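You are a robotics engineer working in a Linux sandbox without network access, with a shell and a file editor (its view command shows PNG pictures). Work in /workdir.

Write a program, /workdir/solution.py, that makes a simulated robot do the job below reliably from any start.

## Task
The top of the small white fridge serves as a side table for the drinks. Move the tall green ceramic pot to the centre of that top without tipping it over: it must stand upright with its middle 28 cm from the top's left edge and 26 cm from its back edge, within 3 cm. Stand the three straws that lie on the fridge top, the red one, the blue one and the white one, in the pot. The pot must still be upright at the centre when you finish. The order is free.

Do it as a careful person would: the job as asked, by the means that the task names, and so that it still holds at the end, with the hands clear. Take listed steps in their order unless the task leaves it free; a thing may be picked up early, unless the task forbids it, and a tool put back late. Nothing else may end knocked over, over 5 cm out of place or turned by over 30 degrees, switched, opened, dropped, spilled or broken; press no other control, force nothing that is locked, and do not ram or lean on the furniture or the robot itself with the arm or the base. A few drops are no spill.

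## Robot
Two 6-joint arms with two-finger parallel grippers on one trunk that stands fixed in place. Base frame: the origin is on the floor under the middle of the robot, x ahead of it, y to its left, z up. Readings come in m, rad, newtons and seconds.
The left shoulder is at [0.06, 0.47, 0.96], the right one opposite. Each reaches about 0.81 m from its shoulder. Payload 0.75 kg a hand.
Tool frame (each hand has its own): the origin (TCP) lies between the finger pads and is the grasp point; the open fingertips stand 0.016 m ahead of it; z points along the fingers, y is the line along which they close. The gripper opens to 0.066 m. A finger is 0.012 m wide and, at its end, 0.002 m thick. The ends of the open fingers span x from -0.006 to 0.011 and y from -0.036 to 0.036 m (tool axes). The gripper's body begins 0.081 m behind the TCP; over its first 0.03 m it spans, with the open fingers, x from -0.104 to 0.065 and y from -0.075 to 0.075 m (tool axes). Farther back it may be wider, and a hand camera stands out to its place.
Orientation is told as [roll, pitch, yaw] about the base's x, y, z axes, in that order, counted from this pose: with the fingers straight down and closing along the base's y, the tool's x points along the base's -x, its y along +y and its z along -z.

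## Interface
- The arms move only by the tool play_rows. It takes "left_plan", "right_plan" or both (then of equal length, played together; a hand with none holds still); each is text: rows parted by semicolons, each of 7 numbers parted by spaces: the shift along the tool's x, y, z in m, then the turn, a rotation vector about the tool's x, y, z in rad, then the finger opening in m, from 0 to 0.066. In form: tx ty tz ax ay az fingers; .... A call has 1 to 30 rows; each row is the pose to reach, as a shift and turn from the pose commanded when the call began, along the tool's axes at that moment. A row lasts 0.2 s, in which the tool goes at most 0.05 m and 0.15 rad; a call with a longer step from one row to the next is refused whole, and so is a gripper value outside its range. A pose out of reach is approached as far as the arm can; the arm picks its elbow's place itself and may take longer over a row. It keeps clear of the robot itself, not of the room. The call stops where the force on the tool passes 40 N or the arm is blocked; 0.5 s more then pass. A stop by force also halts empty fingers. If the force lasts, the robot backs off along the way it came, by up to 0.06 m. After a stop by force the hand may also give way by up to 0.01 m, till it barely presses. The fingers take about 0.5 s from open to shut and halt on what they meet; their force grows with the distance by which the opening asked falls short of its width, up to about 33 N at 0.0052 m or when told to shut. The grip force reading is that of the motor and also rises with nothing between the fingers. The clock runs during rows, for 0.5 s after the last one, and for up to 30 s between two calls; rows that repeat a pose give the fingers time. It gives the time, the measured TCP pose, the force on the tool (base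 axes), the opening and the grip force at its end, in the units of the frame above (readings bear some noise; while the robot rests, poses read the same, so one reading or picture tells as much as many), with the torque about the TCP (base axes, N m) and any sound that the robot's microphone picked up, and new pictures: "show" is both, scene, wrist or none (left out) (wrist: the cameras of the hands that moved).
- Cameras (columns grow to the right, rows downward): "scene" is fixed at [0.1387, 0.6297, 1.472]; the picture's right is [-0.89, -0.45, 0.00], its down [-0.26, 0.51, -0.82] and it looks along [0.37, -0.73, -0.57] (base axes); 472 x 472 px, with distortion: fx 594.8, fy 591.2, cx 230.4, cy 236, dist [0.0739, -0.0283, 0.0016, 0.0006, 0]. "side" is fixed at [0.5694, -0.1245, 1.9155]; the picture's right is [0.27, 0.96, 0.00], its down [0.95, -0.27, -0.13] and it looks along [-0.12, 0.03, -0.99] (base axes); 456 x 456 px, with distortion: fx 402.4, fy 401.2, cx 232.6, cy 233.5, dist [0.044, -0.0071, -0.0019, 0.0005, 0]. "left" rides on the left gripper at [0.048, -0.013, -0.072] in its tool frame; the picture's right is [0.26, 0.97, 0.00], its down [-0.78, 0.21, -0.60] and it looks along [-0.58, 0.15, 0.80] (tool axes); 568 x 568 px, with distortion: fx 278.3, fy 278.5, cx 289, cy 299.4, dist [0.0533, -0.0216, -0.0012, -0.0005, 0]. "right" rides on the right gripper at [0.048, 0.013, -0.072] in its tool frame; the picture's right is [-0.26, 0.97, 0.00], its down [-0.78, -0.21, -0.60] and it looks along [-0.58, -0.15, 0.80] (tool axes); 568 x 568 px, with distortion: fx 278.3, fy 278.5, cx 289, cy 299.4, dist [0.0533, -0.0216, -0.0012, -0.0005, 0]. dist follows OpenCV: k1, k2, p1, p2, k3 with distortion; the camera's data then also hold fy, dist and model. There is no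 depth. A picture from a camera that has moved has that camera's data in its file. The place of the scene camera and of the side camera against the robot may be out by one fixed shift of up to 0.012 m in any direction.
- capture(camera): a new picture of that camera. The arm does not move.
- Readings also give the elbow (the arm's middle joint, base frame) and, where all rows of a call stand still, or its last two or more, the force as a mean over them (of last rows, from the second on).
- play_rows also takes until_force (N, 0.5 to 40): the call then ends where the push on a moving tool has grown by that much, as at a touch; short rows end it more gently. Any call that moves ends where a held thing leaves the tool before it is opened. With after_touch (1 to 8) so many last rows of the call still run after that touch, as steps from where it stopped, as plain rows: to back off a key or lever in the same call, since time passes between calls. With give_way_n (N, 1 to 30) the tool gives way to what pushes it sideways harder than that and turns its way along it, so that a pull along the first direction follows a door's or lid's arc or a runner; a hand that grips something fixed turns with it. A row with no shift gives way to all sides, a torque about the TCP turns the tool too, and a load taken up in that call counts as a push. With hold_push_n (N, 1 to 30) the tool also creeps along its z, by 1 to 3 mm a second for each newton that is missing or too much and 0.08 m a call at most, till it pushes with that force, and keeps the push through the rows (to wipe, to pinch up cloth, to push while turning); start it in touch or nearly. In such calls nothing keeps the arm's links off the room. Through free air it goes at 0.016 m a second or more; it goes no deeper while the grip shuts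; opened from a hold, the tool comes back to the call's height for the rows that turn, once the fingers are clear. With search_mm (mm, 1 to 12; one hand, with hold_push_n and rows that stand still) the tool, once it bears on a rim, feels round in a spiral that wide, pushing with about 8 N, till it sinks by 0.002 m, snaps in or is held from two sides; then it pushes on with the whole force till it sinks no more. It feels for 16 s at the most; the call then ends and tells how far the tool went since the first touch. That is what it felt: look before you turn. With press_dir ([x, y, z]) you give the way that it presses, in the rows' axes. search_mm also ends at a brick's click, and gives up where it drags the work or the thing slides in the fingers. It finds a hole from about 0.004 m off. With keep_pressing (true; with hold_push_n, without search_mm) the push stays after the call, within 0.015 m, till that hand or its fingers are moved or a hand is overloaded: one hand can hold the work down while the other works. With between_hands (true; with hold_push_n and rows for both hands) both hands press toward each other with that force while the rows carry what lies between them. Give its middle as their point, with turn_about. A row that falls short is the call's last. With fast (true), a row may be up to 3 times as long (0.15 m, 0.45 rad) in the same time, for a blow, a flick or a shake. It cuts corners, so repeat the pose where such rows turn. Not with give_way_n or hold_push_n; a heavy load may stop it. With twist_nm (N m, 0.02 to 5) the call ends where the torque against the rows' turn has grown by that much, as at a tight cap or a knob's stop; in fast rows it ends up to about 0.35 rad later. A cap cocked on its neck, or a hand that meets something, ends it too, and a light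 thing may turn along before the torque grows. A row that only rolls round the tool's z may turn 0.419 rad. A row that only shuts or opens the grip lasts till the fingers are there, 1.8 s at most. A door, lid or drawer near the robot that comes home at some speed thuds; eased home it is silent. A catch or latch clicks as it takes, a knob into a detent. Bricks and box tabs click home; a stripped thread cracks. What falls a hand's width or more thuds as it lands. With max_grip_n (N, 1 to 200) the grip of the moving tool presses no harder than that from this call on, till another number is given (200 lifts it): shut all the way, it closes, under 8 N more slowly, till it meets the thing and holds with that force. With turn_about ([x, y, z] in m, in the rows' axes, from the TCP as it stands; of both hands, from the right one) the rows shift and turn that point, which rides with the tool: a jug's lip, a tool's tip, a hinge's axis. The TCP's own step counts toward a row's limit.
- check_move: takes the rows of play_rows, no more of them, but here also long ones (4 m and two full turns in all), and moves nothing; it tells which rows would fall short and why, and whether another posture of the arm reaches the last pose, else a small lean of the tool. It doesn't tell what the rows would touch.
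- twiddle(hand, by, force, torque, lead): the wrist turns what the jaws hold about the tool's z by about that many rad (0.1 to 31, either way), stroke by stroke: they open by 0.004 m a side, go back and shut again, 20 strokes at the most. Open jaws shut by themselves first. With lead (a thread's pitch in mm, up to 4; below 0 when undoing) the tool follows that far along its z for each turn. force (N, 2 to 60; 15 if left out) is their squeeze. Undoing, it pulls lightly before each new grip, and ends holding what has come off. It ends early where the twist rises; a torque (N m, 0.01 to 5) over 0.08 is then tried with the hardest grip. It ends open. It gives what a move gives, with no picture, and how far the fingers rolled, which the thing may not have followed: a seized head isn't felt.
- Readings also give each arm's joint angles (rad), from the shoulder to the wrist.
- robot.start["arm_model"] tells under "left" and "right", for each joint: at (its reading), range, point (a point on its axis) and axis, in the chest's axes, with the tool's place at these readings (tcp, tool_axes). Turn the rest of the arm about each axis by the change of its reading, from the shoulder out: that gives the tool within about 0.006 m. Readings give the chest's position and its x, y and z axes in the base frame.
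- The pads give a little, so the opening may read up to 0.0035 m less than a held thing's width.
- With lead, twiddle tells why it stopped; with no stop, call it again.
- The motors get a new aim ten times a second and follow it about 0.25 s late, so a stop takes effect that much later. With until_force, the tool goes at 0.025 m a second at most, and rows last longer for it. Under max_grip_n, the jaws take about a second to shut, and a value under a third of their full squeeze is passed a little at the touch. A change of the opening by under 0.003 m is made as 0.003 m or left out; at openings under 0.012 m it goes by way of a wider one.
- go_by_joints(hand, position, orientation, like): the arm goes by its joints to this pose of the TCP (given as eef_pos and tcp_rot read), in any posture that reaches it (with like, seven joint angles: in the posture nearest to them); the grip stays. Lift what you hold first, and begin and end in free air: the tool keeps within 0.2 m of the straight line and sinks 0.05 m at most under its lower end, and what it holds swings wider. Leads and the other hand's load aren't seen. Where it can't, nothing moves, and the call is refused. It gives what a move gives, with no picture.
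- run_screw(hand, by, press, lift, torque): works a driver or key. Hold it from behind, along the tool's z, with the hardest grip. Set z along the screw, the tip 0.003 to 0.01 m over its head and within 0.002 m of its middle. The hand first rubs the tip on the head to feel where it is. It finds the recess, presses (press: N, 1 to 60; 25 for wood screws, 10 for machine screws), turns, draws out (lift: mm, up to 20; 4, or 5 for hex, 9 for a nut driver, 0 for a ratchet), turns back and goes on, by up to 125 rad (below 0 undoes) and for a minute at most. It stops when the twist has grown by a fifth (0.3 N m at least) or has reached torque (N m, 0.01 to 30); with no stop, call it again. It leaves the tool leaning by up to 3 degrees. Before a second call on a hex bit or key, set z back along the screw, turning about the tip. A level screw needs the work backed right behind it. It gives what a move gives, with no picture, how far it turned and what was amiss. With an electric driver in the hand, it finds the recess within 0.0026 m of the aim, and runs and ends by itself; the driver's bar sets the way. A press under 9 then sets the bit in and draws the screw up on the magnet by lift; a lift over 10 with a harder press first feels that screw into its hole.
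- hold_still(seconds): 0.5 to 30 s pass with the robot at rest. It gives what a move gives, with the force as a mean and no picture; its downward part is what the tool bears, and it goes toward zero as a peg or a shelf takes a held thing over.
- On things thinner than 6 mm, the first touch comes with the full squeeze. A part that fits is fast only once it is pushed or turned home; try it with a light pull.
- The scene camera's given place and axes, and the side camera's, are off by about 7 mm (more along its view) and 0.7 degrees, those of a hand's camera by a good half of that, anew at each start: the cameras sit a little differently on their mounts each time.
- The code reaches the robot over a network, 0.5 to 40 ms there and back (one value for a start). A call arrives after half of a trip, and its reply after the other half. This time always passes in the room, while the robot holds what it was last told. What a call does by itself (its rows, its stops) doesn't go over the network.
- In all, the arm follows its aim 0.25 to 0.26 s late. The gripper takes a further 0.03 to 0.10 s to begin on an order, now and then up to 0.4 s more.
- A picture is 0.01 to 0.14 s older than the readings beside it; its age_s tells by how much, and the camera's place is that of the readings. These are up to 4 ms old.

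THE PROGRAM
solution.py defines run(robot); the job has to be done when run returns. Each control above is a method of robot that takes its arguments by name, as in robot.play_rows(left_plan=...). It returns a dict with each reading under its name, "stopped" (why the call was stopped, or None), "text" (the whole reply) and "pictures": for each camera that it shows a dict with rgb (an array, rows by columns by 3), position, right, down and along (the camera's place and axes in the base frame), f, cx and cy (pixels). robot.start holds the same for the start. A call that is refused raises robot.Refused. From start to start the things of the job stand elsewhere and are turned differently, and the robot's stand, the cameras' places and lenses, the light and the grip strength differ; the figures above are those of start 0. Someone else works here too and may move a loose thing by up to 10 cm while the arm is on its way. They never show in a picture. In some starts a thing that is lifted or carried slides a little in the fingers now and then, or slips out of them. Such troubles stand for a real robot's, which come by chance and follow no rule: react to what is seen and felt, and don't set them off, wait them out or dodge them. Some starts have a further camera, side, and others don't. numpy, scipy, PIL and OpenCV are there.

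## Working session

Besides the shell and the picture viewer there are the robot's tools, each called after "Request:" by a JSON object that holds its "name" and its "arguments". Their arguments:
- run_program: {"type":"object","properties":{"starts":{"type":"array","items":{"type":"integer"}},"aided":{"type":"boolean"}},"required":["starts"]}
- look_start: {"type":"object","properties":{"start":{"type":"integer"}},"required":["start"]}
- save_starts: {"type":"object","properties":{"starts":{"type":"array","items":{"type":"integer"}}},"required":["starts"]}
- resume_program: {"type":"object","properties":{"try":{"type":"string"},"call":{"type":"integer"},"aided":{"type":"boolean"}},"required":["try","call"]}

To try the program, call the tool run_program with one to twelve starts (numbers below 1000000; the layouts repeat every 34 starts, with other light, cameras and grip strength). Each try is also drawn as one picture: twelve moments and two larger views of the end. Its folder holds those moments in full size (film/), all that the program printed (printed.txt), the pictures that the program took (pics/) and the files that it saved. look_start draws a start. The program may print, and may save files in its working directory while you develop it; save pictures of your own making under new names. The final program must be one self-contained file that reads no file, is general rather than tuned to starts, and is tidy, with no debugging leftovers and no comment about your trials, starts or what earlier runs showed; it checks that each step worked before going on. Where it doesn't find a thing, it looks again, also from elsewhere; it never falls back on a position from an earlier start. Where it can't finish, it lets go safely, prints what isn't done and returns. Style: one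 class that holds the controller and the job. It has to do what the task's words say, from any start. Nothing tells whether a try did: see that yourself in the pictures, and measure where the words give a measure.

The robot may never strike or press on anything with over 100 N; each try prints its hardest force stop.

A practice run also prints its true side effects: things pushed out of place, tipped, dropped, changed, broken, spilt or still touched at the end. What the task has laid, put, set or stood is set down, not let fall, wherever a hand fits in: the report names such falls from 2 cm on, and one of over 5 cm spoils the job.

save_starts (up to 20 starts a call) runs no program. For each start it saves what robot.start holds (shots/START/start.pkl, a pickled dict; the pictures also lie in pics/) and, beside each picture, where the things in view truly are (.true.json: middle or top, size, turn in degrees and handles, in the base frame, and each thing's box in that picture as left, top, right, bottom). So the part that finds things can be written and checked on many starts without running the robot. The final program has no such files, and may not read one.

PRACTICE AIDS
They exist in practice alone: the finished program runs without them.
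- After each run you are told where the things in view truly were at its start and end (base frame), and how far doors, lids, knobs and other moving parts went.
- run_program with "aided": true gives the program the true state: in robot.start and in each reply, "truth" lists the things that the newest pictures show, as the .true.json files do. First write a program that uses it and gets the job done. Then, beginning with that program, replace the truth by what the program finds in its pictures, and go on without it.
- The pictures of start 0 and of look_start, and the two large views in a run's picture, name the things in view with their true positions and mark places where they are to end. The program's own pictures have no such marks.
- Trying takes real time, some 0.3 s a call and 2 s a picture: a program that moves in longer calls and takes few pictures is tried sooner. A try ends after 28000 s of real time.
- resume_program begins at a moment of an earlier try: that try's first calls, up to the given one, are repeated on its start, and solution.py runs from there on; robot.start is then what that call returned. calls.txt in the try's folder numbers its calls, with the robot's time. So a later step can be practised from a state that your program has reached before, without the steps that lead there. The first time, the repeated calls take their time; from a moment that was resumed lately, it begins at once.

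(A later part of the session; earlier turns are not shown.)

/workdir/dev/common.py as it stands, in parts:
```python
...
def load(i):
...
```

```bash
cd /workdir/dev; python3 -B - <<'E'
import pickle,numpy as np
def show(run,pred,before=4,after=1):
    L=[l for l in pickle.load(open(f'/workdir/runs/{run}/log.pkl','rb'))['log'] if l[0]=='call' and l[2]=='play_rows' and 'right_plan' in l[3]]
    for i,l in enumerate(L):
        if i and pred(l[4],L[i-1][4]):
            for j in range(i-before,min(len(L),i+after+1)):
                r=L[j][4]; p=np.array(r['right_eef_pos'])*1e3; s=min((s for s in r['truth'] if s['name']=='straw'),key=lambda s:abs(s['centre'][1]*1e3-p[1]))
                print('#%d %s>%.1f/%.1f dt%.1f x%.1f y%.1f z%.1f F%s'%(L[j][1],[round(float(x.split()[-1])*1e3,1) for x in L[j][3]['right_plan'].split(';')][-2:],r['right_grip_width']*1e3,r['right_grasp_force'],r['t']-L[j-1][4]['t'],p[0],p[1],p[2]-860,r['right_force']),s['centre'],s['yaw'],r['stopped'] and 'STOP')
            print()
nflat=lambda r:sum(s['name']=='straw' and s['centre'][2]<.8525 and s['foot_top_z'][0]<.8495 for s in r['truth'])
show('018_start12',lambda r,p:r['right_grasp_force']>6,5,2)
show('018_start12',lambda r,p:nflat(r)>nflat(p),7,0)
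show('018_start16',lambda r,p:bool(r['stopped']),24,0)
E
```

```text
#208 [30.0]>30.1/0.1 dt0.7 x524.8 y-400.0 z5.8 F[6.2, 0.8, 8.9] [0.598, -0.412, 0.853] 90.0 None
#209 [30.0]>30.1/0.0 dt0.8 x524.8 y-400.0 z5.7 F[6.6, 1.3, 11.8] [0.598, -0.412, 0.853] 90.0 None
#210 [20.0]>21.4/3.3 dt0.9 x524.9 y-398.5 z5.9 F[-1.6, 1.6, 8.5] [0.598, -0.402, 0.853] 86.0 None
#211 [14.0, 9.5]>9.6/0.3 dt1.2 x524.8 y-397.1 z5.8 F[0.1, 1.5, 8.1] [0.598, -0.402, 0.853] 86.0 None
#212 [14.0, 7.7]>8.6/0.1 dt2.2 x524.8 y-396.8 z5.9 F[3.0, 0.2, 1.0] [0.598, -0.402, 0.853] 86.0 None
#213 [14.0, 7.3]>3.8/11.8 dt0.9 x524.0 y-397.1 z5.9 F[0.7, 0.0, 0.1] [0.598, -0.39, 0.853] 96.0 None
#214 [7.3, 7.3]>7.0/0.0 dt1.5 x524.7 y-400.3 z30.5 F[-1.3, 1.4, -9.0] [0.599, -0.392, 0.853] 96.0 None
#215 [7.3]>7.0/0.2 dt0.8 x524.9 y-400.3 z30.9 F[0.1, 1.1, -8.0] [0.599, -0.392, 0.853] 96.0 None

#956 [30.0]>30.4/0.0 dt0.7 x513.2 y-253.7 z6.7 F[-0.1, -0.7, 5.5] [0.574, -0.254, 0.853] -88.0 None
#957 [30.0]>30.4/0.2 dt0.8 x513.3 y-253.7 z6.5 F[0.5, 0.4, 7.3] [0.574, -0.254, 0.853] -88.0 None
#958 [30.0]>30.7/0.4 dt0.7 x513.4 y-253.7 z6.4 F[0.1, 0.0, 9.8] [0.574, -0.254, 0.853] -88.0 None
#959 [20.0]>19.8/1.5 dt1.0 x513.8 y-255.0 z6.1 F[6.4, 4.2, 12.7] [0.574, -0.254, 0.853] -88.0 None
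#960 [14.0, 9.5]>10.2/2.2 dt0.9 x513.9 y-257.0 z6.1 F[3.3, 2.3, 9.7] [0.574, -0.254, 0.853] -88.0 None
#961 [14.0, 8.0]>7.7/0.1 dt1.6 x513.3 y-256.6 z6.2 F[-7.9, -2.8, -1.7] [0.574, -0.255, 0.853] -87.0 None
#962 [14.0, 7.0]>7.4/0.1 dt2.1 x513.0 y-256.8 z6.1 F[-2.8, -2.3, -2.4] [0.574, -0.255, 0.853] -87.0 None
#963 [14.0, 6.9]>6.4/0.0 dt1.9 x512.9 y-257.0 z6.1 F[-2.9, -1.3, -1.4] [0.573, -0.263, 0.852] -94.0 None

#669 [30.0]>30.4/1.3 dt0.7 x500.6 y-134.6 z9.3 F[9.3, 7.3, 15.2] [0.574, -0.145, 0.853] -81.0 None
#670 [30.0]>30.4/1.3 dt0.7 x500.6 y-134.6 z9.3 F[9.0, 6.0, 15.8] [0.574, -0.145, 0.853] -81.0 None
#671 [30.0]>30.4/1.6 dt0.7 x500.6 y-134.6 z9.3 F[7.4, 5.2, 17.0] [0.574, -0.145, 0.853] -81.0 None
#672 [30.0]>30.4/1.8 dt0.7 x500.6 y-134.6 z9.3 F[7.4, 4.7, 17.1] [0.574, -0.145, 0.853] -81.0 None
#673 [30.0]>30.4/1.4 dt0.8 x500.6 y-134.6 z9.3 F[2.7, 0.0, 18.0] [0.574, -0.145, 0.853] -81.0 None
#674 [30.0]>30.6/1.6 dt0.7 x500.6 y-134.5 z9.3 F[2.8, 1.8, 19.2] [0.574, -0.145, 0.853] -81.0 None
#675 [30.0]>30.8/1.8 dt0.7 x500.7 y-134.5 z9.2 F[2.2, 0.9, 20.2] [0.574, -0.145, 0.853] -81.0 None
#676 [30.0]>30.8/2.2 dt0.7 x500.7 y-134.5 z9.2 F[-4.6, -4.2, 18.7] [0.574, -0.145, 0.853] -81.0 None
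#677 [30.0]>30.8/1.8 dt0.7 x500.7 y-134.4 z9.2 F[-3.3, -2.3, 20.2] [0.574, -0.145, 0.853] -81.0 None
#678 [30.0]>31.0/3.1 dt0.8 x500.7 y-134.4 z9.2 F[0.5, 1.1, 23.0] [0.574, -0.145, 0.853] -81.0 None
#679 [30.0]>31.0/2.8 dt0.7 x500.8 y-134.3 z9.2 F[-3.5, -4.3, 24.6] [0.574, -0.145, 0.853] -81.0 None
#680 [30.0]>31.1/3.5 dt0.7 x500.8 y-134.3 z9.1 F[-1.9, -0.1, 25.9] [0.574, -0.145, 0.853] -81.0 None
#681 [30.0]>31.1/3.3 dt0.7 x500.8 y-134.3 z9.1 F[-2.4, -2.1, 27.1] [0.574, -0.145, 0.853] -81.0 None
#682 [30.0]>31.1/2.9 dt0.7 x500.8 y-134.3 z9.1 F[-2.8, -0.4, 26.2] [0.574, -0.145, 0.853] -81.0 None
#683 [30.0]>31.1/3.9 dt0.7 x500.8 y-134.3 z9.1 F[-2.1, -1.9, 27.6] [0.574, -0.145, 0.853] -81.0 None
#684 [30.0]>31.1/3.7 dt0.8 x500.7 y-134.6 z9.0 F[-3.3, -2.1, 29.0] [0.574, -0.145, 0.853] -81.0 None
#685 [30.0]>31.3/4.2 dt0.7 x500.8 y-134.6 z9.0 F[-3.4, -2.6, 32.1] [0.574, -0.145, 0.853] -81.0 None
#686 [30.0]>31.3/4.2 dt0.7 x500.8 y-134.6 z9.0 F[-4.4, -3.6, 31.5] [0.574, -0.145, 0.853] -81.0 None
#687 [30.0]>31.5/4.6 dt0.7 x500.8 y-134.5 z8.9 F[-5.7, -2.7, 33.8] [0.574, -0.145, 0.853] -81.0 None
#688 [30.0]>31.7/4.5 dt0.7 x500.9 y-134.5 z8.9 F[-10.2, -7.2, 32.9] [0.574, -0.145, 0.853] -81.0 None
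#689 [30.0]>31.7/5.2 dt0.7 x500.9 y-134.4 z8.9 F[-10.0, -7.3, 33.5] [0.574, -0.145, 0.853] -81.0 None
#690 [30.0]>31.7/5.1 dt0.8 x500.9 y-134.4 z8.9 F[-10.0, -8.0, 35.1] [0.574, -0.145, 0.853] -81.0 None
#691 [30.0]>31.9/5.3 dt0.7 x500.9 y-134.4 z8.9 F[-10.6, -8.5, 37.1] [0.574, -0.145, 0.853] -81.0 None
#692 [30.0]>31.9/5.3 dt0.7 x501.0 y-134.4 z8.9 F[-11.6, -9.1, 36.1] [0.574, -0.145, 0.853] -81.0 None
#693 [30.0]>30.2/1.1 dt0.9 x500.9 y-134.5 z9.8 F[-4.0, -2.2, 0.6] [0.574, -0.145, 0.853] -81.0 STOP
```

```bash
cd /workdir/dev; ls; wc -l p*.py; cat p0_head.py; cat p1_view.py
```

```text
a.txt
b.txt
build.py
common.py
crop.png
crop.py
cy.py
e1.py
e2.py
exp1.py
exp2.py
exp3.py
exp4.py
exp5.py
exp6.py
f1.py
gr.py
gs.py
gw.py
harness.py
kin.py
lib0.py
o.png
p0_head.py
p1_view.py
p2_things.py
p3_arm.py
p4_job.py
parts.py
pics.py
pr1.py
pr2.py
r1.py
r2.py
sheet.py
sheet_right.png
sheet_scene.png
sheet_side.png
summ.py
t_err.py
t_find.py
t_kin.py
t_reg.py
t_rim.py
t_rim2.py
tr.py
   88 p0_head.py
  177 p1_view.py
  183 p2_things.py
  102 p3_arm.py
  374 p4_job.py
    4 parts.py
   12 pics.py
    9 pr1.py
   27 pr2.py
  976 total
"""Move the green pot to the centre of the fridge top and stand the three straws in it."""
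from itertools import product
from types import SimpleNamespace

import cv2
import numpy as np
from scipy import ndimage
from scipy.interpolate import interp1d
from scipy.optimize import least_squares
from scipy.spatial.transform import Rotation

UP = np.array([0.0, 0.0, 1.0])
FINGERS_DOWN = np.diag([-1.0, 1.0, -1.0])
TIP_AHEAD = 0.016
WIDE_OPEN = 0.066
JOINTS = [0, 1, 3, 4, 5, 6]  # the readings that belong to moving joints
# How far each joint rests behind its aim after moving up, and after moving down (rad); refined as it moves.
FRICTION_LAG = [[0.002, 0.018, 0.006, 0.005, 0.010, 0.007], [-0.002, -0.025, -0.020, -0.005, -0.010, -0.007]]
# Points on the gripper's body, on its wrist and on the fingers (tool frame).
HAND_POINTS = np.array(
    [(x, y, z) for x in np.linspace(-0.104, 0.065, 8) for y in np.linspace(-0.075, 0.075, 7) for z in (-0.081, -0.111)]
    + [(x, y, -0.2) for x in (-0.05, 0, 0.05) for y in (-0.05, 0, 0.05)]
    + [(0, y * width, z) for y in (-1, 0, 1) for width, z in ((0.05, -0.05), (0.03, -0.02), (0.018, TIP_AHEAD))])

# Edges of the fridge top, counted from the place where the pot is to stand (m).
BACK, LEFT, RIGHT = 0.263, 0.275, -0.269
FRONT, DOOR_BACK, DOOR_FRONT = -0.248, -0.263, -0.309
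FRIDGE_HEIGHT = 0.85
COUNTER_THINGS = 0.12  # height over the top that is kept free on the counter to its left

POT_HEIGHT, POT_FLOOR = 0.095, 0.009
RIM_OUTER, RIM_INNER, POT_FOOT = 0.031, 0.028, 0.026
STRAW_LENGTH, STRAW_RADIUS = 0.197, 0.003

BRISK, GENTLE, SLOW = 0.036, 0.018, 0.009  # m a row
POT_LIFT = 0.018
STRAW_GRIP = 12  # N


# ---------------------------------------------------------------- geometry

def unit(v):
    return v / np.linalg.norm(v, axis=-1, keepdims=True)


def turn(rotvec):
    return Rotation.from_rotvec(rotvec).as_matrix()


def about_y(angle):
    c, s = np.cos(angle), np.sin(angle)
    return np.array([[c, 0, s], [0, 1, 0], [-s, 0, c]])


def about_z(angle):
    c, s = np.cos(angle), np.sin(angle)
    return np.array([[c, -s, 0], [s, c, 0], [0, 0, 1]])


def rotvec(matrix):
    return Rotation.from_matrix(matrix).as_rotvec()


def heading(angle):
    """Level unit vector(s) at this angle from the base's x."""
    return np.stack([np.cos(angle), np.sin(angle), np.zeros_like(angle)], -1)


def bearing(v):
    return np.arctan2(v[1], v[0])


def level_distance(a, b):
    return np.linalg.norm((np.asarray(a) - b)[..., :2], axis=-1)


def tool_axes(azimuth, tilt):
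    """Tool axes with the fingers raised by tilt from straight down toward azimuth."""
    return about_z(azimuth) @ about_y(-tilt) @ FINGERS_DOWN


def segment_distance(point, a, b):
    """Level distance of point(s) from the segment a-b."""
    along, offset = (b - a)[:2], (point - a)[..., :2]
    share = np.clip(offset @ along / max(along @ along, 1e-12), 0, 1)
    return np.linalg.norm(offset - np.multiply.outer(share, along), axis=-1)


# ---------------------------------------------------------------- pictures

def make_view(picture, hand=None):
    """Camera model and log-colour image; hand is (TCP, axes, opening) for a hand's camera."""
    smooth = cv2.GaussianBlur(picture["rgb"].astype(np.float32), (0, 0), 0.7)
    view = SimpleNamespace(
        position=np.array(picture["position"], float),
        axes=np.array([picture["right"], picture["down"], picture["along"]], float),
        focal=np.array([picture["f"], picture.get("fy", picture["f"])], float),
        centre=np.array([picture["cx"], picture["cy"]], float),
        dist=np.array(picture.get("dist", np.zeros(5)), float),
        log=np.log(smooth + 6), grey=np.log(smooth.mean(2) + 6),
        free=np.ones(smooth.shape[:2], np.uint8), on_hand=hand is not None)
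    if hand is not None:
        tcp, axes, opening = hand
        outline = [(0.006, 0, TIP_AHEAD), (0.006, 0.003, TIP_AHEAD), (-0.006, 0, TIP_AHEAD),
                   (0.012, 0.014, -0.01), (0.024, 0, -0.045), (0.024, 0.035, -0.045),
                   (0, 0.07, -0.06), (-0.06, 0, -0.085), (-0.06, 0.08, -0.085)]
        for side in (-1, 1):
            corners = [(x, side * (opening / 2 + y), z) for x, y, z in outline]
            pixels = project(view, tcp + np.array(corners) @ axes.T)
            cv2.fillConvexPoly(view.free, cv2.convexHull(pixels.astype(np.int32)), 0)
        view.free = cv2.erode(view.free, np.ones((17, 17), np.uint8))
    return view


def moved(view, rotation=np.zeros(3), shift=np.zeros(3)):
    """The same picture with the camera turned about itself and shifted."""
    return SimpleNamespace(**{**vars(view), "position": view.position + shift,
                              "axes": view.axes @ turn(rotation).T})


def project(view, points):
    local = (points - view.position) @ view.axes.T
    depth = np.maximum(local[..., 2], 1e-4)
    x, y = local[..., 0] / depth, local[..., 1] / depth
    k1, k2, p1, p2, k3 = view.dist
    r2 = np.minimum(x * x + y * y, 2.5)
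    gain = 1 + r2 * (k1 + r2 * (k2 + r2 * k3))
    x, y = np.clip(x, -5, 5), np.clip(y, -5, 5)
    bent = np.stack([x * gain + 2 * p1 * x * y + p2 * (r2 + 2 * x * x),
                     y * gain + p1 * (r2 + 2 * y * y) + 2 * p2 * x * y], -1)
    return bent * view.focal + view.centre


def rays(view, pixels):
    matrix = np.array([[view.focal[0], 0, view.centre[0]], [0, view.focal[1], view.centre[1]], [0, 0, 1]])
    flat = cv2.undistortPoints(np.asarray(pixels, float).reshape(-1, 1, 2), matrix, view.dist).reshape(-1, 2)
    return unit(np.c_[flat, np.ones(len(flat))] @ view.axes)


def sample(image, pixels):
    """The image's values at these pixels; 0 outside it."""
    flat = pixels.reshape(-1, 2).astype(np.float32)
    padded = np.concatenate([flat, np.zeros((-len(flat) % 1024, 2), np.float32)]).reshape(-1, 1024, 2)
    values = cv2.remap(image, padded, None, cv2.INTER_LINEAR)
    return values.reshape(-1, *image.shape[2:])[:len(flat)].reshape(pixels.shape[:-1] + image.shape[2:])


def visible(view, pixels):
    inside = np.all((pixels > 3) & (pixels < np.array(view.free.shape[::-1]) - 4), axis=-1)
    return inside & (sample(view.free, pixels) > 0)


def image_normals(view, points, along, toward):
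    """Pixels of points on a curve, and the curve's unit normals there on the side of toward."""
    pixels = project(view, points)
    tangent = unit(project(view, points + 1e-4 * along) - pixels + 1e-12)
    normal = np.stack([-tangent[..., 1], tangent[..., 0]], -1)
    side = np.sum((project(view, points + 1e-4 * toward) - pixels) * normal, -1, keepdims=True)
    return pixels, np.where(side < 0, -normal, normal)


def softened(misfit):
    """Residuals (in units of their expected size) in which outliers count little."""
    return misfit / (1 + misfit ** 2) ** 0.4


def find_steps(view, image, pixels, normals, reach, least):
    """Along each normal, the pixel at which the log image rises most, and whether there is one."""
    offsets = np.arange(-reach - 1.5, reach + 1.6, 0.5)
    across = pixels[:, None] + offsets[:, None] * normals[:, None]
    sideways = np.stack([-normals[:, 1], normals[:, 0]], -1)[:, None]
    profile = sum(sample(image, across + k * sideways) for k in (-1.5, 0, 1.5)) / 3
    profile = np.exp(profile - profile.max(1, keepdims=True))
    rise = profile[:, 6:] - profile[:, :-6]
    rise[~(visible(view, across[:, 6:]) & visible(view, across[:, :-6]))] = 0
    best = np.argmax(rise * (1 - 0.5 * (offsets[3:-3] / reach) ** 2), axis=1)
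    index = np.arange(len(best))
    near = np.abs(np.arange(rise.shape[1]) - best[:, None]) <= 3
    weight = np.maximum(rise - 0.5 * rise[index, best][:, None], 1e-9) * near
    found = pixels + (weight @ offsets[3:-3] / weight.sum(1))[:, None] * normals
    return found, (rise[index, best] > least) & visible(view, pixels)


# ---------------------------------------------------------------- the fridge top

def top_to_base(top, points):
    """top is (x, y, z, yaw) of the pot's place on the fridge top."""
    return top[:3] + points @ turn(top[3] * UP).T


def inside_top(top, points, margin):
    x, y, _ = np.moveaxis((points - top[:3]) @ turn(top[3] * UP), -1, 0)
    return (x > FRONT + margin) & (x < BACK - margin) & (y > RIGHT + margin) & (y < LEFT - margin)


def top_outline(view, top):
    """Points on the top's edges, the way to their bright side, and the edge each belongs to."""
    edges = [(0, BACK, -1), (0, FRONT, 1), (0, DOOR_BACK, -1), (0, DOOR_FRONT, 1), (1, RIGHT, 1), (1, LEFT, -1)]
    camera = (view.position - top[:3]) @ turn(top[3] * UP)
    points, bright, names = [], [], []
    for name, (axis, place, sign) in enumerate(edges):
        if place == LEFT and camera[1] > LEFT + 0.1:
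            continue  # from there the counter hides this edge
        for other in np.linspace(-0.24, 0.25, 36):
            points.append((place, other, 0) if axis == 0 else (other, place, 0))
            bright.append(sign * np.eye(3)[axis])
            names.append(name)
    return np.array(points), np.array(bright), np.array(names)


def register(view, top, spread):
    """Fit the camera and the top's pose (covariance spread) to the edges in the picture.

    Returns (corrected view, top, spread, the camera's turn), or None if the top isn't seen well enough.
    """
    points, bright, names = top_outline(view, top)
    along = np.cross(bright, UP)
    unknown = spread[0, 0] > 0.03 ** 2
    grey = cv2.GaussianBlur(view.grey, (0, 0), 2.0 if view.on_hand else 1.0)
    _, normals = image_normals(view, top_to_base(top, points), along, bright)

    def contrast(pixels):
        step = (4.5 if view.on_hand else 2.5) * normals
        rise = sample(grey, pixels + step) - sample(grey, pixels - step)
        return np.sum(np.clip(rise / 0.2, -0.5, 1) * visible(view, pixels), axis=-1)

    start = np.zeros(10)
    if unknown:
        grid = np.arange(-0.24, 0.241, 0.008)
        shifts = np.stack(np.meshgrid(grid, grid, [0]), -1).reshape(-1, 3)
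        yaws = np.radians(np.arange(-12, 13, 3))
        scores = np.array([contrast(project(view, top_to_base(top + [0, 0, 0, yaw], points) + shifts[:, None]))
                           for yaw in yaws])
        yaw, shift = np.unravel_index(np.argmax(scores), scores.shape)
        start[6:] = *shifts[shift], yaws[yaw]
    else:
        widest = np.radians(9 if view.on_hand else 3)
        grid = np.linspace(-widest, widest, 21)
        turns = np.stack(np.meshgrid(grid, grid, grid[2:-2:2]), -1).reshape(-1, 3) @ view.axes
        scores = contrast(project(view, view.position + (top_to_base(top, points) - view.position) @ turn(turns)))
        start[:3] = turns[np.argmax(scores * (1 - 0.1 * np.sum(turns ** 2, 1) / widest ** 2))]

    stiffness = np.zeros((10, 10))
    stiffness[:6, :6] = np.diag(1 / np.repeat([np.radians(3 if view.on_hand else 0.6), 0.007], 3))
    stiffness[6:, 6:] = np.linalg.cholesky(np.linalg.inv(spread)).T
    x = start
    for reach in (14, 9, 5, 3) if view.on_hand else (7, 5, 3, 2):
        pixels, normals = image_normals(moved(view, x[:3], x[3:6]), top_to_base(top + x[6:], points), along, bright)
        found, good = find_steps(view, view.grey, pixels, normals, reach, 0.04)
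        if good.sum() < 20:
            return None

        def misfit(x):
            model = project(moved(view, x[:3], x[3:6]), top_to_base(top + x[6:], points[good]))
            return np.sum((model - found[good]) * normals[good], axis=1)

        fit = least_squares(lambda x: np.r_[0.6 * softened(misfit(x) / (0.35 * reach)), stiffness @ x],
                            x, x_scale=0.01)
        x = fit.x
    agree = names[good][np.abs(misfit(x)) < 2]
    if len(agree) < 0.5 * visible(view, pixels).sum() or min(np.sum(agree < 4), np.sum(agree >= 4)) < 8:
        return None
    return moved(view, x[:3], x[3:6]), top + x[6:], np.linalg.inv(fit.jac.T @ fit.jac)[6:, 6:], x[:3]
```

```bash
cd /workdir/dev; cat p2_things.py; cat p3_arm.py
```

```text
# ---------------------------------------------------------------- the pot

def balanced(view, top):
    """Log colours relative to the white of the fridge top."""
    grid = np.linspace(-0.22, 0.22, 45)
    pixels = project(view, top_to_base(top, np.stack(np.meshgrid(grid, grid, [0]), -1).reshape(-1, 3)))
    colours = sample(view.log, pixels[visible(view, pixels)])
    if len(colours) < 20:
        colours = view.log[view.free > 0]
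    lit = colours[colours.sum(1) >= np.median(colours.sum(1))]
    return view.log - np.median(lit, axis=0).astype(np.float32)


def tint(colours, channel):
    """How far one channel stands out over the two others."""
    return colours[..., channel] - np.delete(colours, channel, axis=-1).max(-1)


def find_rim(view, top, near=None):
    """Centre of the upright pot's rim, or None. Searches the whole top, or the line of sight round near."""
    green = cv2.GaussianBlur(tint(balanced(view, top), 1), (0, 0), 1.0)
    dark_pot = view.grey - 1.5 * np.clip(green, 0, 0.4)
    if near is None:
        near, within, plane, depth_spread = top[:3] + POT_HEIGHT * UP, 0.29, np.eye(3), 0.006
    else:
        sight = unit(near - view.position)
        sideways = unit(np.cross(view.axes[1], sight))
        within, plane, depth_spread = 0.048, np.array([sideways, np.cross(sight, sideways), sight]), 0.012
    grid = np.arange(-within, within + 1e-6, 0.004 if within > 0.1 else 0.002)
    centres = near + np.stack(np.meshgrid(grid, grid, [0]), -1).reshape(-1, 1, 3) @ plane
    ring = heading(np.linspace(0, 2 * np.pi, 16, endpoint=False))
    inner, outer = project(view, centres + 0.023 * ring), project(view, centres + 0.037 * ring)
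    body = project(view, centres - np.linspace(0.02, 0.08, 4)[:, None] * UP)
    seen = visible(view, inner) & visible(view, outer)
    rise = np.clip((sample(dark_pot, outer) - sample(dark_pot, inner)) / 0.5, -0.5, 1)
    edge = np.sum(rise * seen, 1) / np.maximum(seen.sum(1), 8)
    inside = np.concatenate([inner, body], 1)
    shown = visible(view, inside)
    colour = np.sum(np.clip(sample(green, inside) / 0.12, 0, 1) * shown, 1) / np.maximum(shown.sum(1), 8)
    best = np.argmax(edge + np.minimum(colour, 0.4) + 0.1 * seen.mean(1))
    if edge[best] < 0.6 or colour[best] < 0.15:
        return None

    rim = centres[best, 0]
    ring = heading(np.linspace(0, 2 * np.pi, 72, endpoint=False))
    # Where the outer wall faces the camera, the sharp edge is the rim's inner one.
    facing = np.sum(unit(view.position - rim - RIM_OUTER * ring) * ring, 1)
    circle = np.interp(facing, [-0.05, 0.25], [RIM_OUTER, RIM_INNER])[:, None] * ring
    per_metre = view.focal[0] / np.linalg.norm(rim - view.position)
    for reach in np.maximum(per_metre * np.array([0.008, 0.005, 0.003]), 2):
        pixels, normals = image_normals(view, rim + circle, np.cross(UP, ring), ring)
        found, good = find_steps(view, dark_pot, pixels, normals, reach, 0.08)
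        if good.sum() < 24:
            return None

        def misfit(centre):
            return np.sum((project(view, centre + circle[good]) - found[good]) * normals[good], 1) / per_metre

        scale = 0.5 * reach / per_metre
        rim = least_squares(lambda c: np.r_[0.25 * softened(misfit(c) / scale), (c - near) @ plane[2] / depth_spread],
                            rim, x_scale=0.01).x
    return rim if np.sum(np.abs(misfit(rim)) < 0.0025) >= max(24, 0.6 * good.sum()) else None


# ---------------------------------------------------------------- the straws

def straw_image(view, top, colour):
    """Channels: what marks a straw of this colour, and what speaks against it."""
    colours = balanced(view, top)
    red, blue = colours[..., 0] - colours[..., 1], colours[..., 2] - colours[..., 0]
    if colour == "white":
        coloured = cv2.GaussianBlur(np.maximum(red, blue), (0, 0), 1.2)
        coloured -= cv2.medianBlur(np.clip(coloured * 250 + 100, 0, 255).astype(np.uint8), 31) / 250 - 0.4
        return np.dstack([view.grey, cv2.dilate(coloured, np.ones((5, 5), np.uint8))])
    return np.dstack([red if colour == "red" else blue, np.zeros_like(red)])


def saturated(x):
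    x = np.maximum(x, 0)
    return np.minimum(x, 0.8) + 0.2 * x / (x + 2)


def bar_response(left, middle, right, colour):
    """How much three neighbouring samples of a straw_image look like a straw between two sides."""
    above = middle - np.maximum(left, right)
    if colour != "white":
        return saturated(above[..., 0] / 0.13)
    below = np.minimum(left, right) - middle
    ridge = np.maximum(above[..., 0], 0.6 * below[..., 0])
    return saturated(ridge / 0.06) * np.clip(2 - middle[..., 1] / 0.04, 0, 1)


def find_lying(view, top, colour, near=None, within=0.04, pot=None):
    """The two ends of the straw where it lies on the top, or None. near: its expected ends."""
    step, height = 0.0015, top[2] + STRAW_RADIUS
    if near is None:
        middle, half, angles = top[:3], (0.37, 0.37), np.radians(np.arange(0, 180, 2.0))
    else:
        middle, half = near.mean(0), (STRAW_LENGTH / 2 + 0.04 + within, within + 0.01)
        angles = bearing(near[1] - near[0]) + np.radians(np.arange(-16, 16.1, 1))
    size = np.hypot(*half) if near is not None else half[0]
    grid = np.arange(-size, size, step)
    places = np.stack(np.meshgrid(middle[0] + grid, middle[1] + grid, [height]), -1)[:, :, 0]
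    pixels = project(view, places)
    seen = visible(view, pixels) & (sample(balanced(view, top).mean(2), pixels) > -1.6)
    if near is None:
        seen &= inside_top(top, places, 0.003)
    if pot is not None:
        foot = pot - POT_HEIGHT * UP
        behind = view.position + (pot - view.position) * (height - view.position[2]) / (pot[2] - view.position[2])
        seen &= segment_distance(places, foot, behind) > 0.045
    plan = np.dstack([sample(straw_image(view, top, colour), pixels), seen.astype(np.float32)])

    along, across = np.meshgrid(np.arange(-half[0], half[0], step), np.arange(-half[1], half[1], step))
    length, gap = round(STRAW_LENGTH / step), 4
    best = (0, None)
    for angle in angles:
        axis, side = heading(angle)[:2], heading(angle + np.pi / 2)[:2]
        source = ((along[..., None] * axis + across[..., None] * side + size) / step).astype(np.float32)
        strip = cv2.blur(cv2.remap(plan, source, None, cv2.INTER_LINEAR), (9, 1))
        left, centre, right = np.roll(strip, gap, 0), strip, np.roll(strip, -gap, 0)
        shown = (np.minimum(left[..., 2], right[..., 2]) > 0.99).astype(np.float32)
        response = bar_response(left[..., :2], centre[..., :2], right[..., :2], colour) * shown
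        gain = response - 0.35 * shown
        within_ends = ndimage.uniform_filter1d(gain, length, axis=1, mode="constant")
        beyond = ndimage.uniform_filter1d(response, length + 60, axis=1, mode="constant") * (1 + 60 / length) \
            - ndimage.uniform_filter1d(response, length, axis=1, mode="constant")
        score = within_ends - beyond
        if near is not None:
            score -= 0.03 * (along ** 2 + across ** 2) / within ** 2
        spot = np.unravel_index(np.argmax(score), score.shape)
        if score[spot] > best[0]:
            centre = np.r_[middle[:2] + along[spot] * axis + across[spot] * side, height]
            best = (score[spot], centre + np.outer([-0.5, 0.5], STRAW_LENGTH * heading(angle)))
    return best[1] if best[0] > 0.15 else None


def find_upright(view, top, colour, start, end, slack):
    """Sight a straw that runs from about start to about end; slack is how far off each of the two may be.

    Returns the two points moved across the view onto the straw, and the point where it ends; or None.
    """
    step, gap = 0.001, 6
    length, along = np.linalg.norm(end - start), unit(end - start)
    side = unit(np.cross(along, (start + end) / 2 - view.position))
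    run = np.arange(0, length + 0.05, step)
    width = round((max(slack) * 1.4 + 0.02) / step)
    pixels = project(view, start + run[:, None, None] * along + np.arange(-width, width + 1)[:, None] * step * side)
    strip = cv2.blur(sample(straw_image(view, top, colour), pixels), (1, 3))
    seen = visible(view, pixels)
    seen &= np.roll(seen, gap, 1) & np.roll(seen, -gap, 1)
    response = bar_response(np.roll(strip, gap, 1), strip, np.roll(strip, -gap, 1), colour) * seen
    first, last = (np.arange(-reach, reach + 1e-6, step) for reach in slack)
    offsets = first[:, None, None] + (last[:, None] - first[:, None, None]) * run / length
    spots = np.stack(np.broadcast_arrays(offsets / step + width, np.arange(len(run))), -1)
    profiles = sample(response.astype(np.float32), spots)
    score = profiles[..., run < length - 0.01].mean(-1)
    best = np.unravel_index(np.argmax(score - 0.05 * ((first[:, None] / slack[0]) ** 2 + (last / slack[1]) ** 2)),
                            score.shape)
    if score[best] < 0.3:
        return None
    stop = np.argmax(np.cumsum(profiles[best] - 0.5 * score[best]))
    return (start + first[best[0]] * side, end + last[best[1]] * side,
            start + run[stop] * along + offsets[best][stop] * side)


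def triangulate(sightings, start, end):
    """The line seen in several pictures, as two points abreast of start and end. sightings: (camera, p, q, ...)."""
    along = unit(end - start)
    normals = np.array([unit(np.cross(p - camera, q - camera)) for camera, p, q, *_ in sightings])
    cameras = np.array([sighting[0] for sighting in sightings])
    system = np.vstack([normals, along, 0.05 * np.eye(3)])
    return np.array([point + np.linalg.lstsq(system, np.r_[np.sum(normals * (cameras - point), 1), np.zeros(4)],
                                             rcond=None)[0] for point in (start, end)])


def nearest_on_line(line, camera, point):
    """The point of the line that is nearest to the camera's ray through point."""
    along = unit(line[1] - line[0])
    run = np.linalg.lstsq(np.c_[along, camera - point], camera - line[0], rcond=None)[0][0]
    return line[0] + run * along


# ---------------------------------------------------------------- the arms

def make_arm(start, hand):
    """Links, joint ranges and camera mount of one arm, with the state that the controller keeps."""
    model = start["arm_model"][hand]
    shoulder, elbow, wrist = np.array(model["point"])[[1, 3, 5]]
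    sense = np.sign(model["axis"][0][2])
    upper = elbow - shoulder
    tcp, axes = read_pose(start, hand)
    return SimpleNamespace(
        name=hand, sense=sense, shoulder=shoulder + start["chest position"],
        upper=np.linalg.norm(upper), fore=np.linalg.norm(wrist - elbow), hand=np.linalg.norm(model["tcp"] - wrist),
        crank=np.arctan2(upper @ heading(sense * model["at"][0]), upper[2]) - model["at"][1],
        limits=np.array(model["range"])[JOINTS].T, mount=(start["pictures"][hand]["position"] - tcp) @ axes,
        aim=read_joints(start, hand), lag=np.array(FRICTION_LAG), opening=WIDE_OPEN, load=None)


def read_pose(reading, hand):
    axes = Rotation.from_euler("xyz", reading[hand + "_tcp_rot"]).as_matrix() @ FINGERS_DOWN
    return np.array(reading[hand + "_eef_pos"], float), axes


def read_joints(reading, hand):
    return np.array(reading[hand + "_joint angles"], float)[JOINTS]


def forward(arm, q):
    """The TCP and the tool's axes at these joint angles."""
    waist = about_z(arm.sense * q[0])
    upper, fore = waist @ about_y(q[1] + arm.crank), waist @ about_y(q[1] + q[2])
    axes = fore @ about_z(arm.sense * q[3]) @ about_y(q[4]) @ about_z(arm.sense * q[5])
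    return arm.shoulder + arm.upper * upper[:, 2] + arm.fore * fore[:, 2] + arm.hand * axes[:, 2], axes


def inverse(arm, tcp, axes, slack=1.0):
    """Joint angles for a pose, or None. slack scales the room kept to full stretch, limits and a straight wrist."""
    wrist = tcp - arm.hand * axes[:, 2] - arm.shoulder
    span = np.linalg.norm(wrist)
    if not 0.2 < span < arm.upper + arm.fore - 0.003 - 0.018 * slack:
        return None
    slope, waist = np.arccos(wrist[2] / span), bearing(wrist)
    upper = slope - np.arccos((arm.upper ** 2 + span ** 2 - arm.fore ** 2) / (2 * arm.upper * span))
    fore = slope + np.arccos((arm.fore ** 2 + span ** 2 - arm.upper ** 2) / (2 * arm.fore * span))
    rest = (about_z(waist) @ about_y(fore)).T @ axes
    q = np.array([arm.sense * waist, upper - arm.crank, fore - upper + arm.crank,
                  arm.sense * bearing(rest[:, 2]), np.arccos(np.clip(rest[2, 2], -1, 1)),
                  arm.sense * np.arctan2(rest[2, 1], -rest[2, 0])])
    room = 0.015 + 0.07 * slack
    inside = np.all((q > arm.limits[0] + room) & (q < arm.limits[1] - room))
    return q if inside and q[4] > 0.1 + 0.25 * slack else None


def reaches(arm, *poses):
    return all(inverse(arm, *pose) is not None for pose in poses)


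def raised(pose, height):
    return pose[0] + height * UP, pose[1]


def drawn_back(pose, distance):
    return pose[0] - distance * pose[1][:, 2], pose[1]


def between(first, second, share):
    return first[0] + share * (second[0] - first[0]), turn(share * rotvec(second[1] @ first[1].T)) @ first[1]


def gap(first, second):
    """Distance and angle between two poses."""
    return np.array([np.linalg.norm(second[0] - first[0]), np.linalg.norm(rotvec(second[1] @ first[1].T))])


def looking_pose(arm, eye, target, roll=0.0):
    """The pose that puts the hand's camera at eye, with target in the half of its picture clear of the fingers."""
    sight = unit(target - eye)
    axes = tool_axes(bearing(sight), np.arccos(-sight[2])) @ about_z(roll) @ about_y(0.22)
    return eye - axes @ arm.mount, axes


def rim_grasp(arm, rim, tilt, side):
    """The pose for pinching the pot's wall at the rim, on its left (side 1) or right as the shoulder sees it."""
    axes = tool_axes(bearing(rim - arm.shoulder), tilt)
    depth = np.interp(tilt, np.radians([0, 48]), [0.012, 0.001])
    return rim + side * (RIM_INNER + RIM_OUTER) / 2 * axes[:, 1] - depth * UP - 0.003 * axes[:, 2], axes


def straw_grasp(ends, inset, tilt, skew):
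    """The pose for pinching a lying straw inset from its first end; the tool's x points to the other end."""
    along = unit(ends[1] - ends[0])
    axes = tool_axes(bearing(along) + skew, tilt) @ about_z(np.pi)
    return ends[0] + inset * along - (TIP_AHEAD - STRAW_RADIUS) * axes[:, 2] + 0.006 * abs(np.sin(tilt)) * UP, axes


def straw_pose(held, tip, direction, azimuth):
    """The pose, with the fingers toward azimuth, that lays a held straw along direction with its lower end at tip."""
    own = unit(held[1] - held[0])
    across = heading(azimuth + np.pi / 2)
    axes = Rotation.align_vectors([direction, across], [own, [0, 1, 0]], [100, 1])[0].as_matrix()
    return tip - axes @ held[1], axes
```

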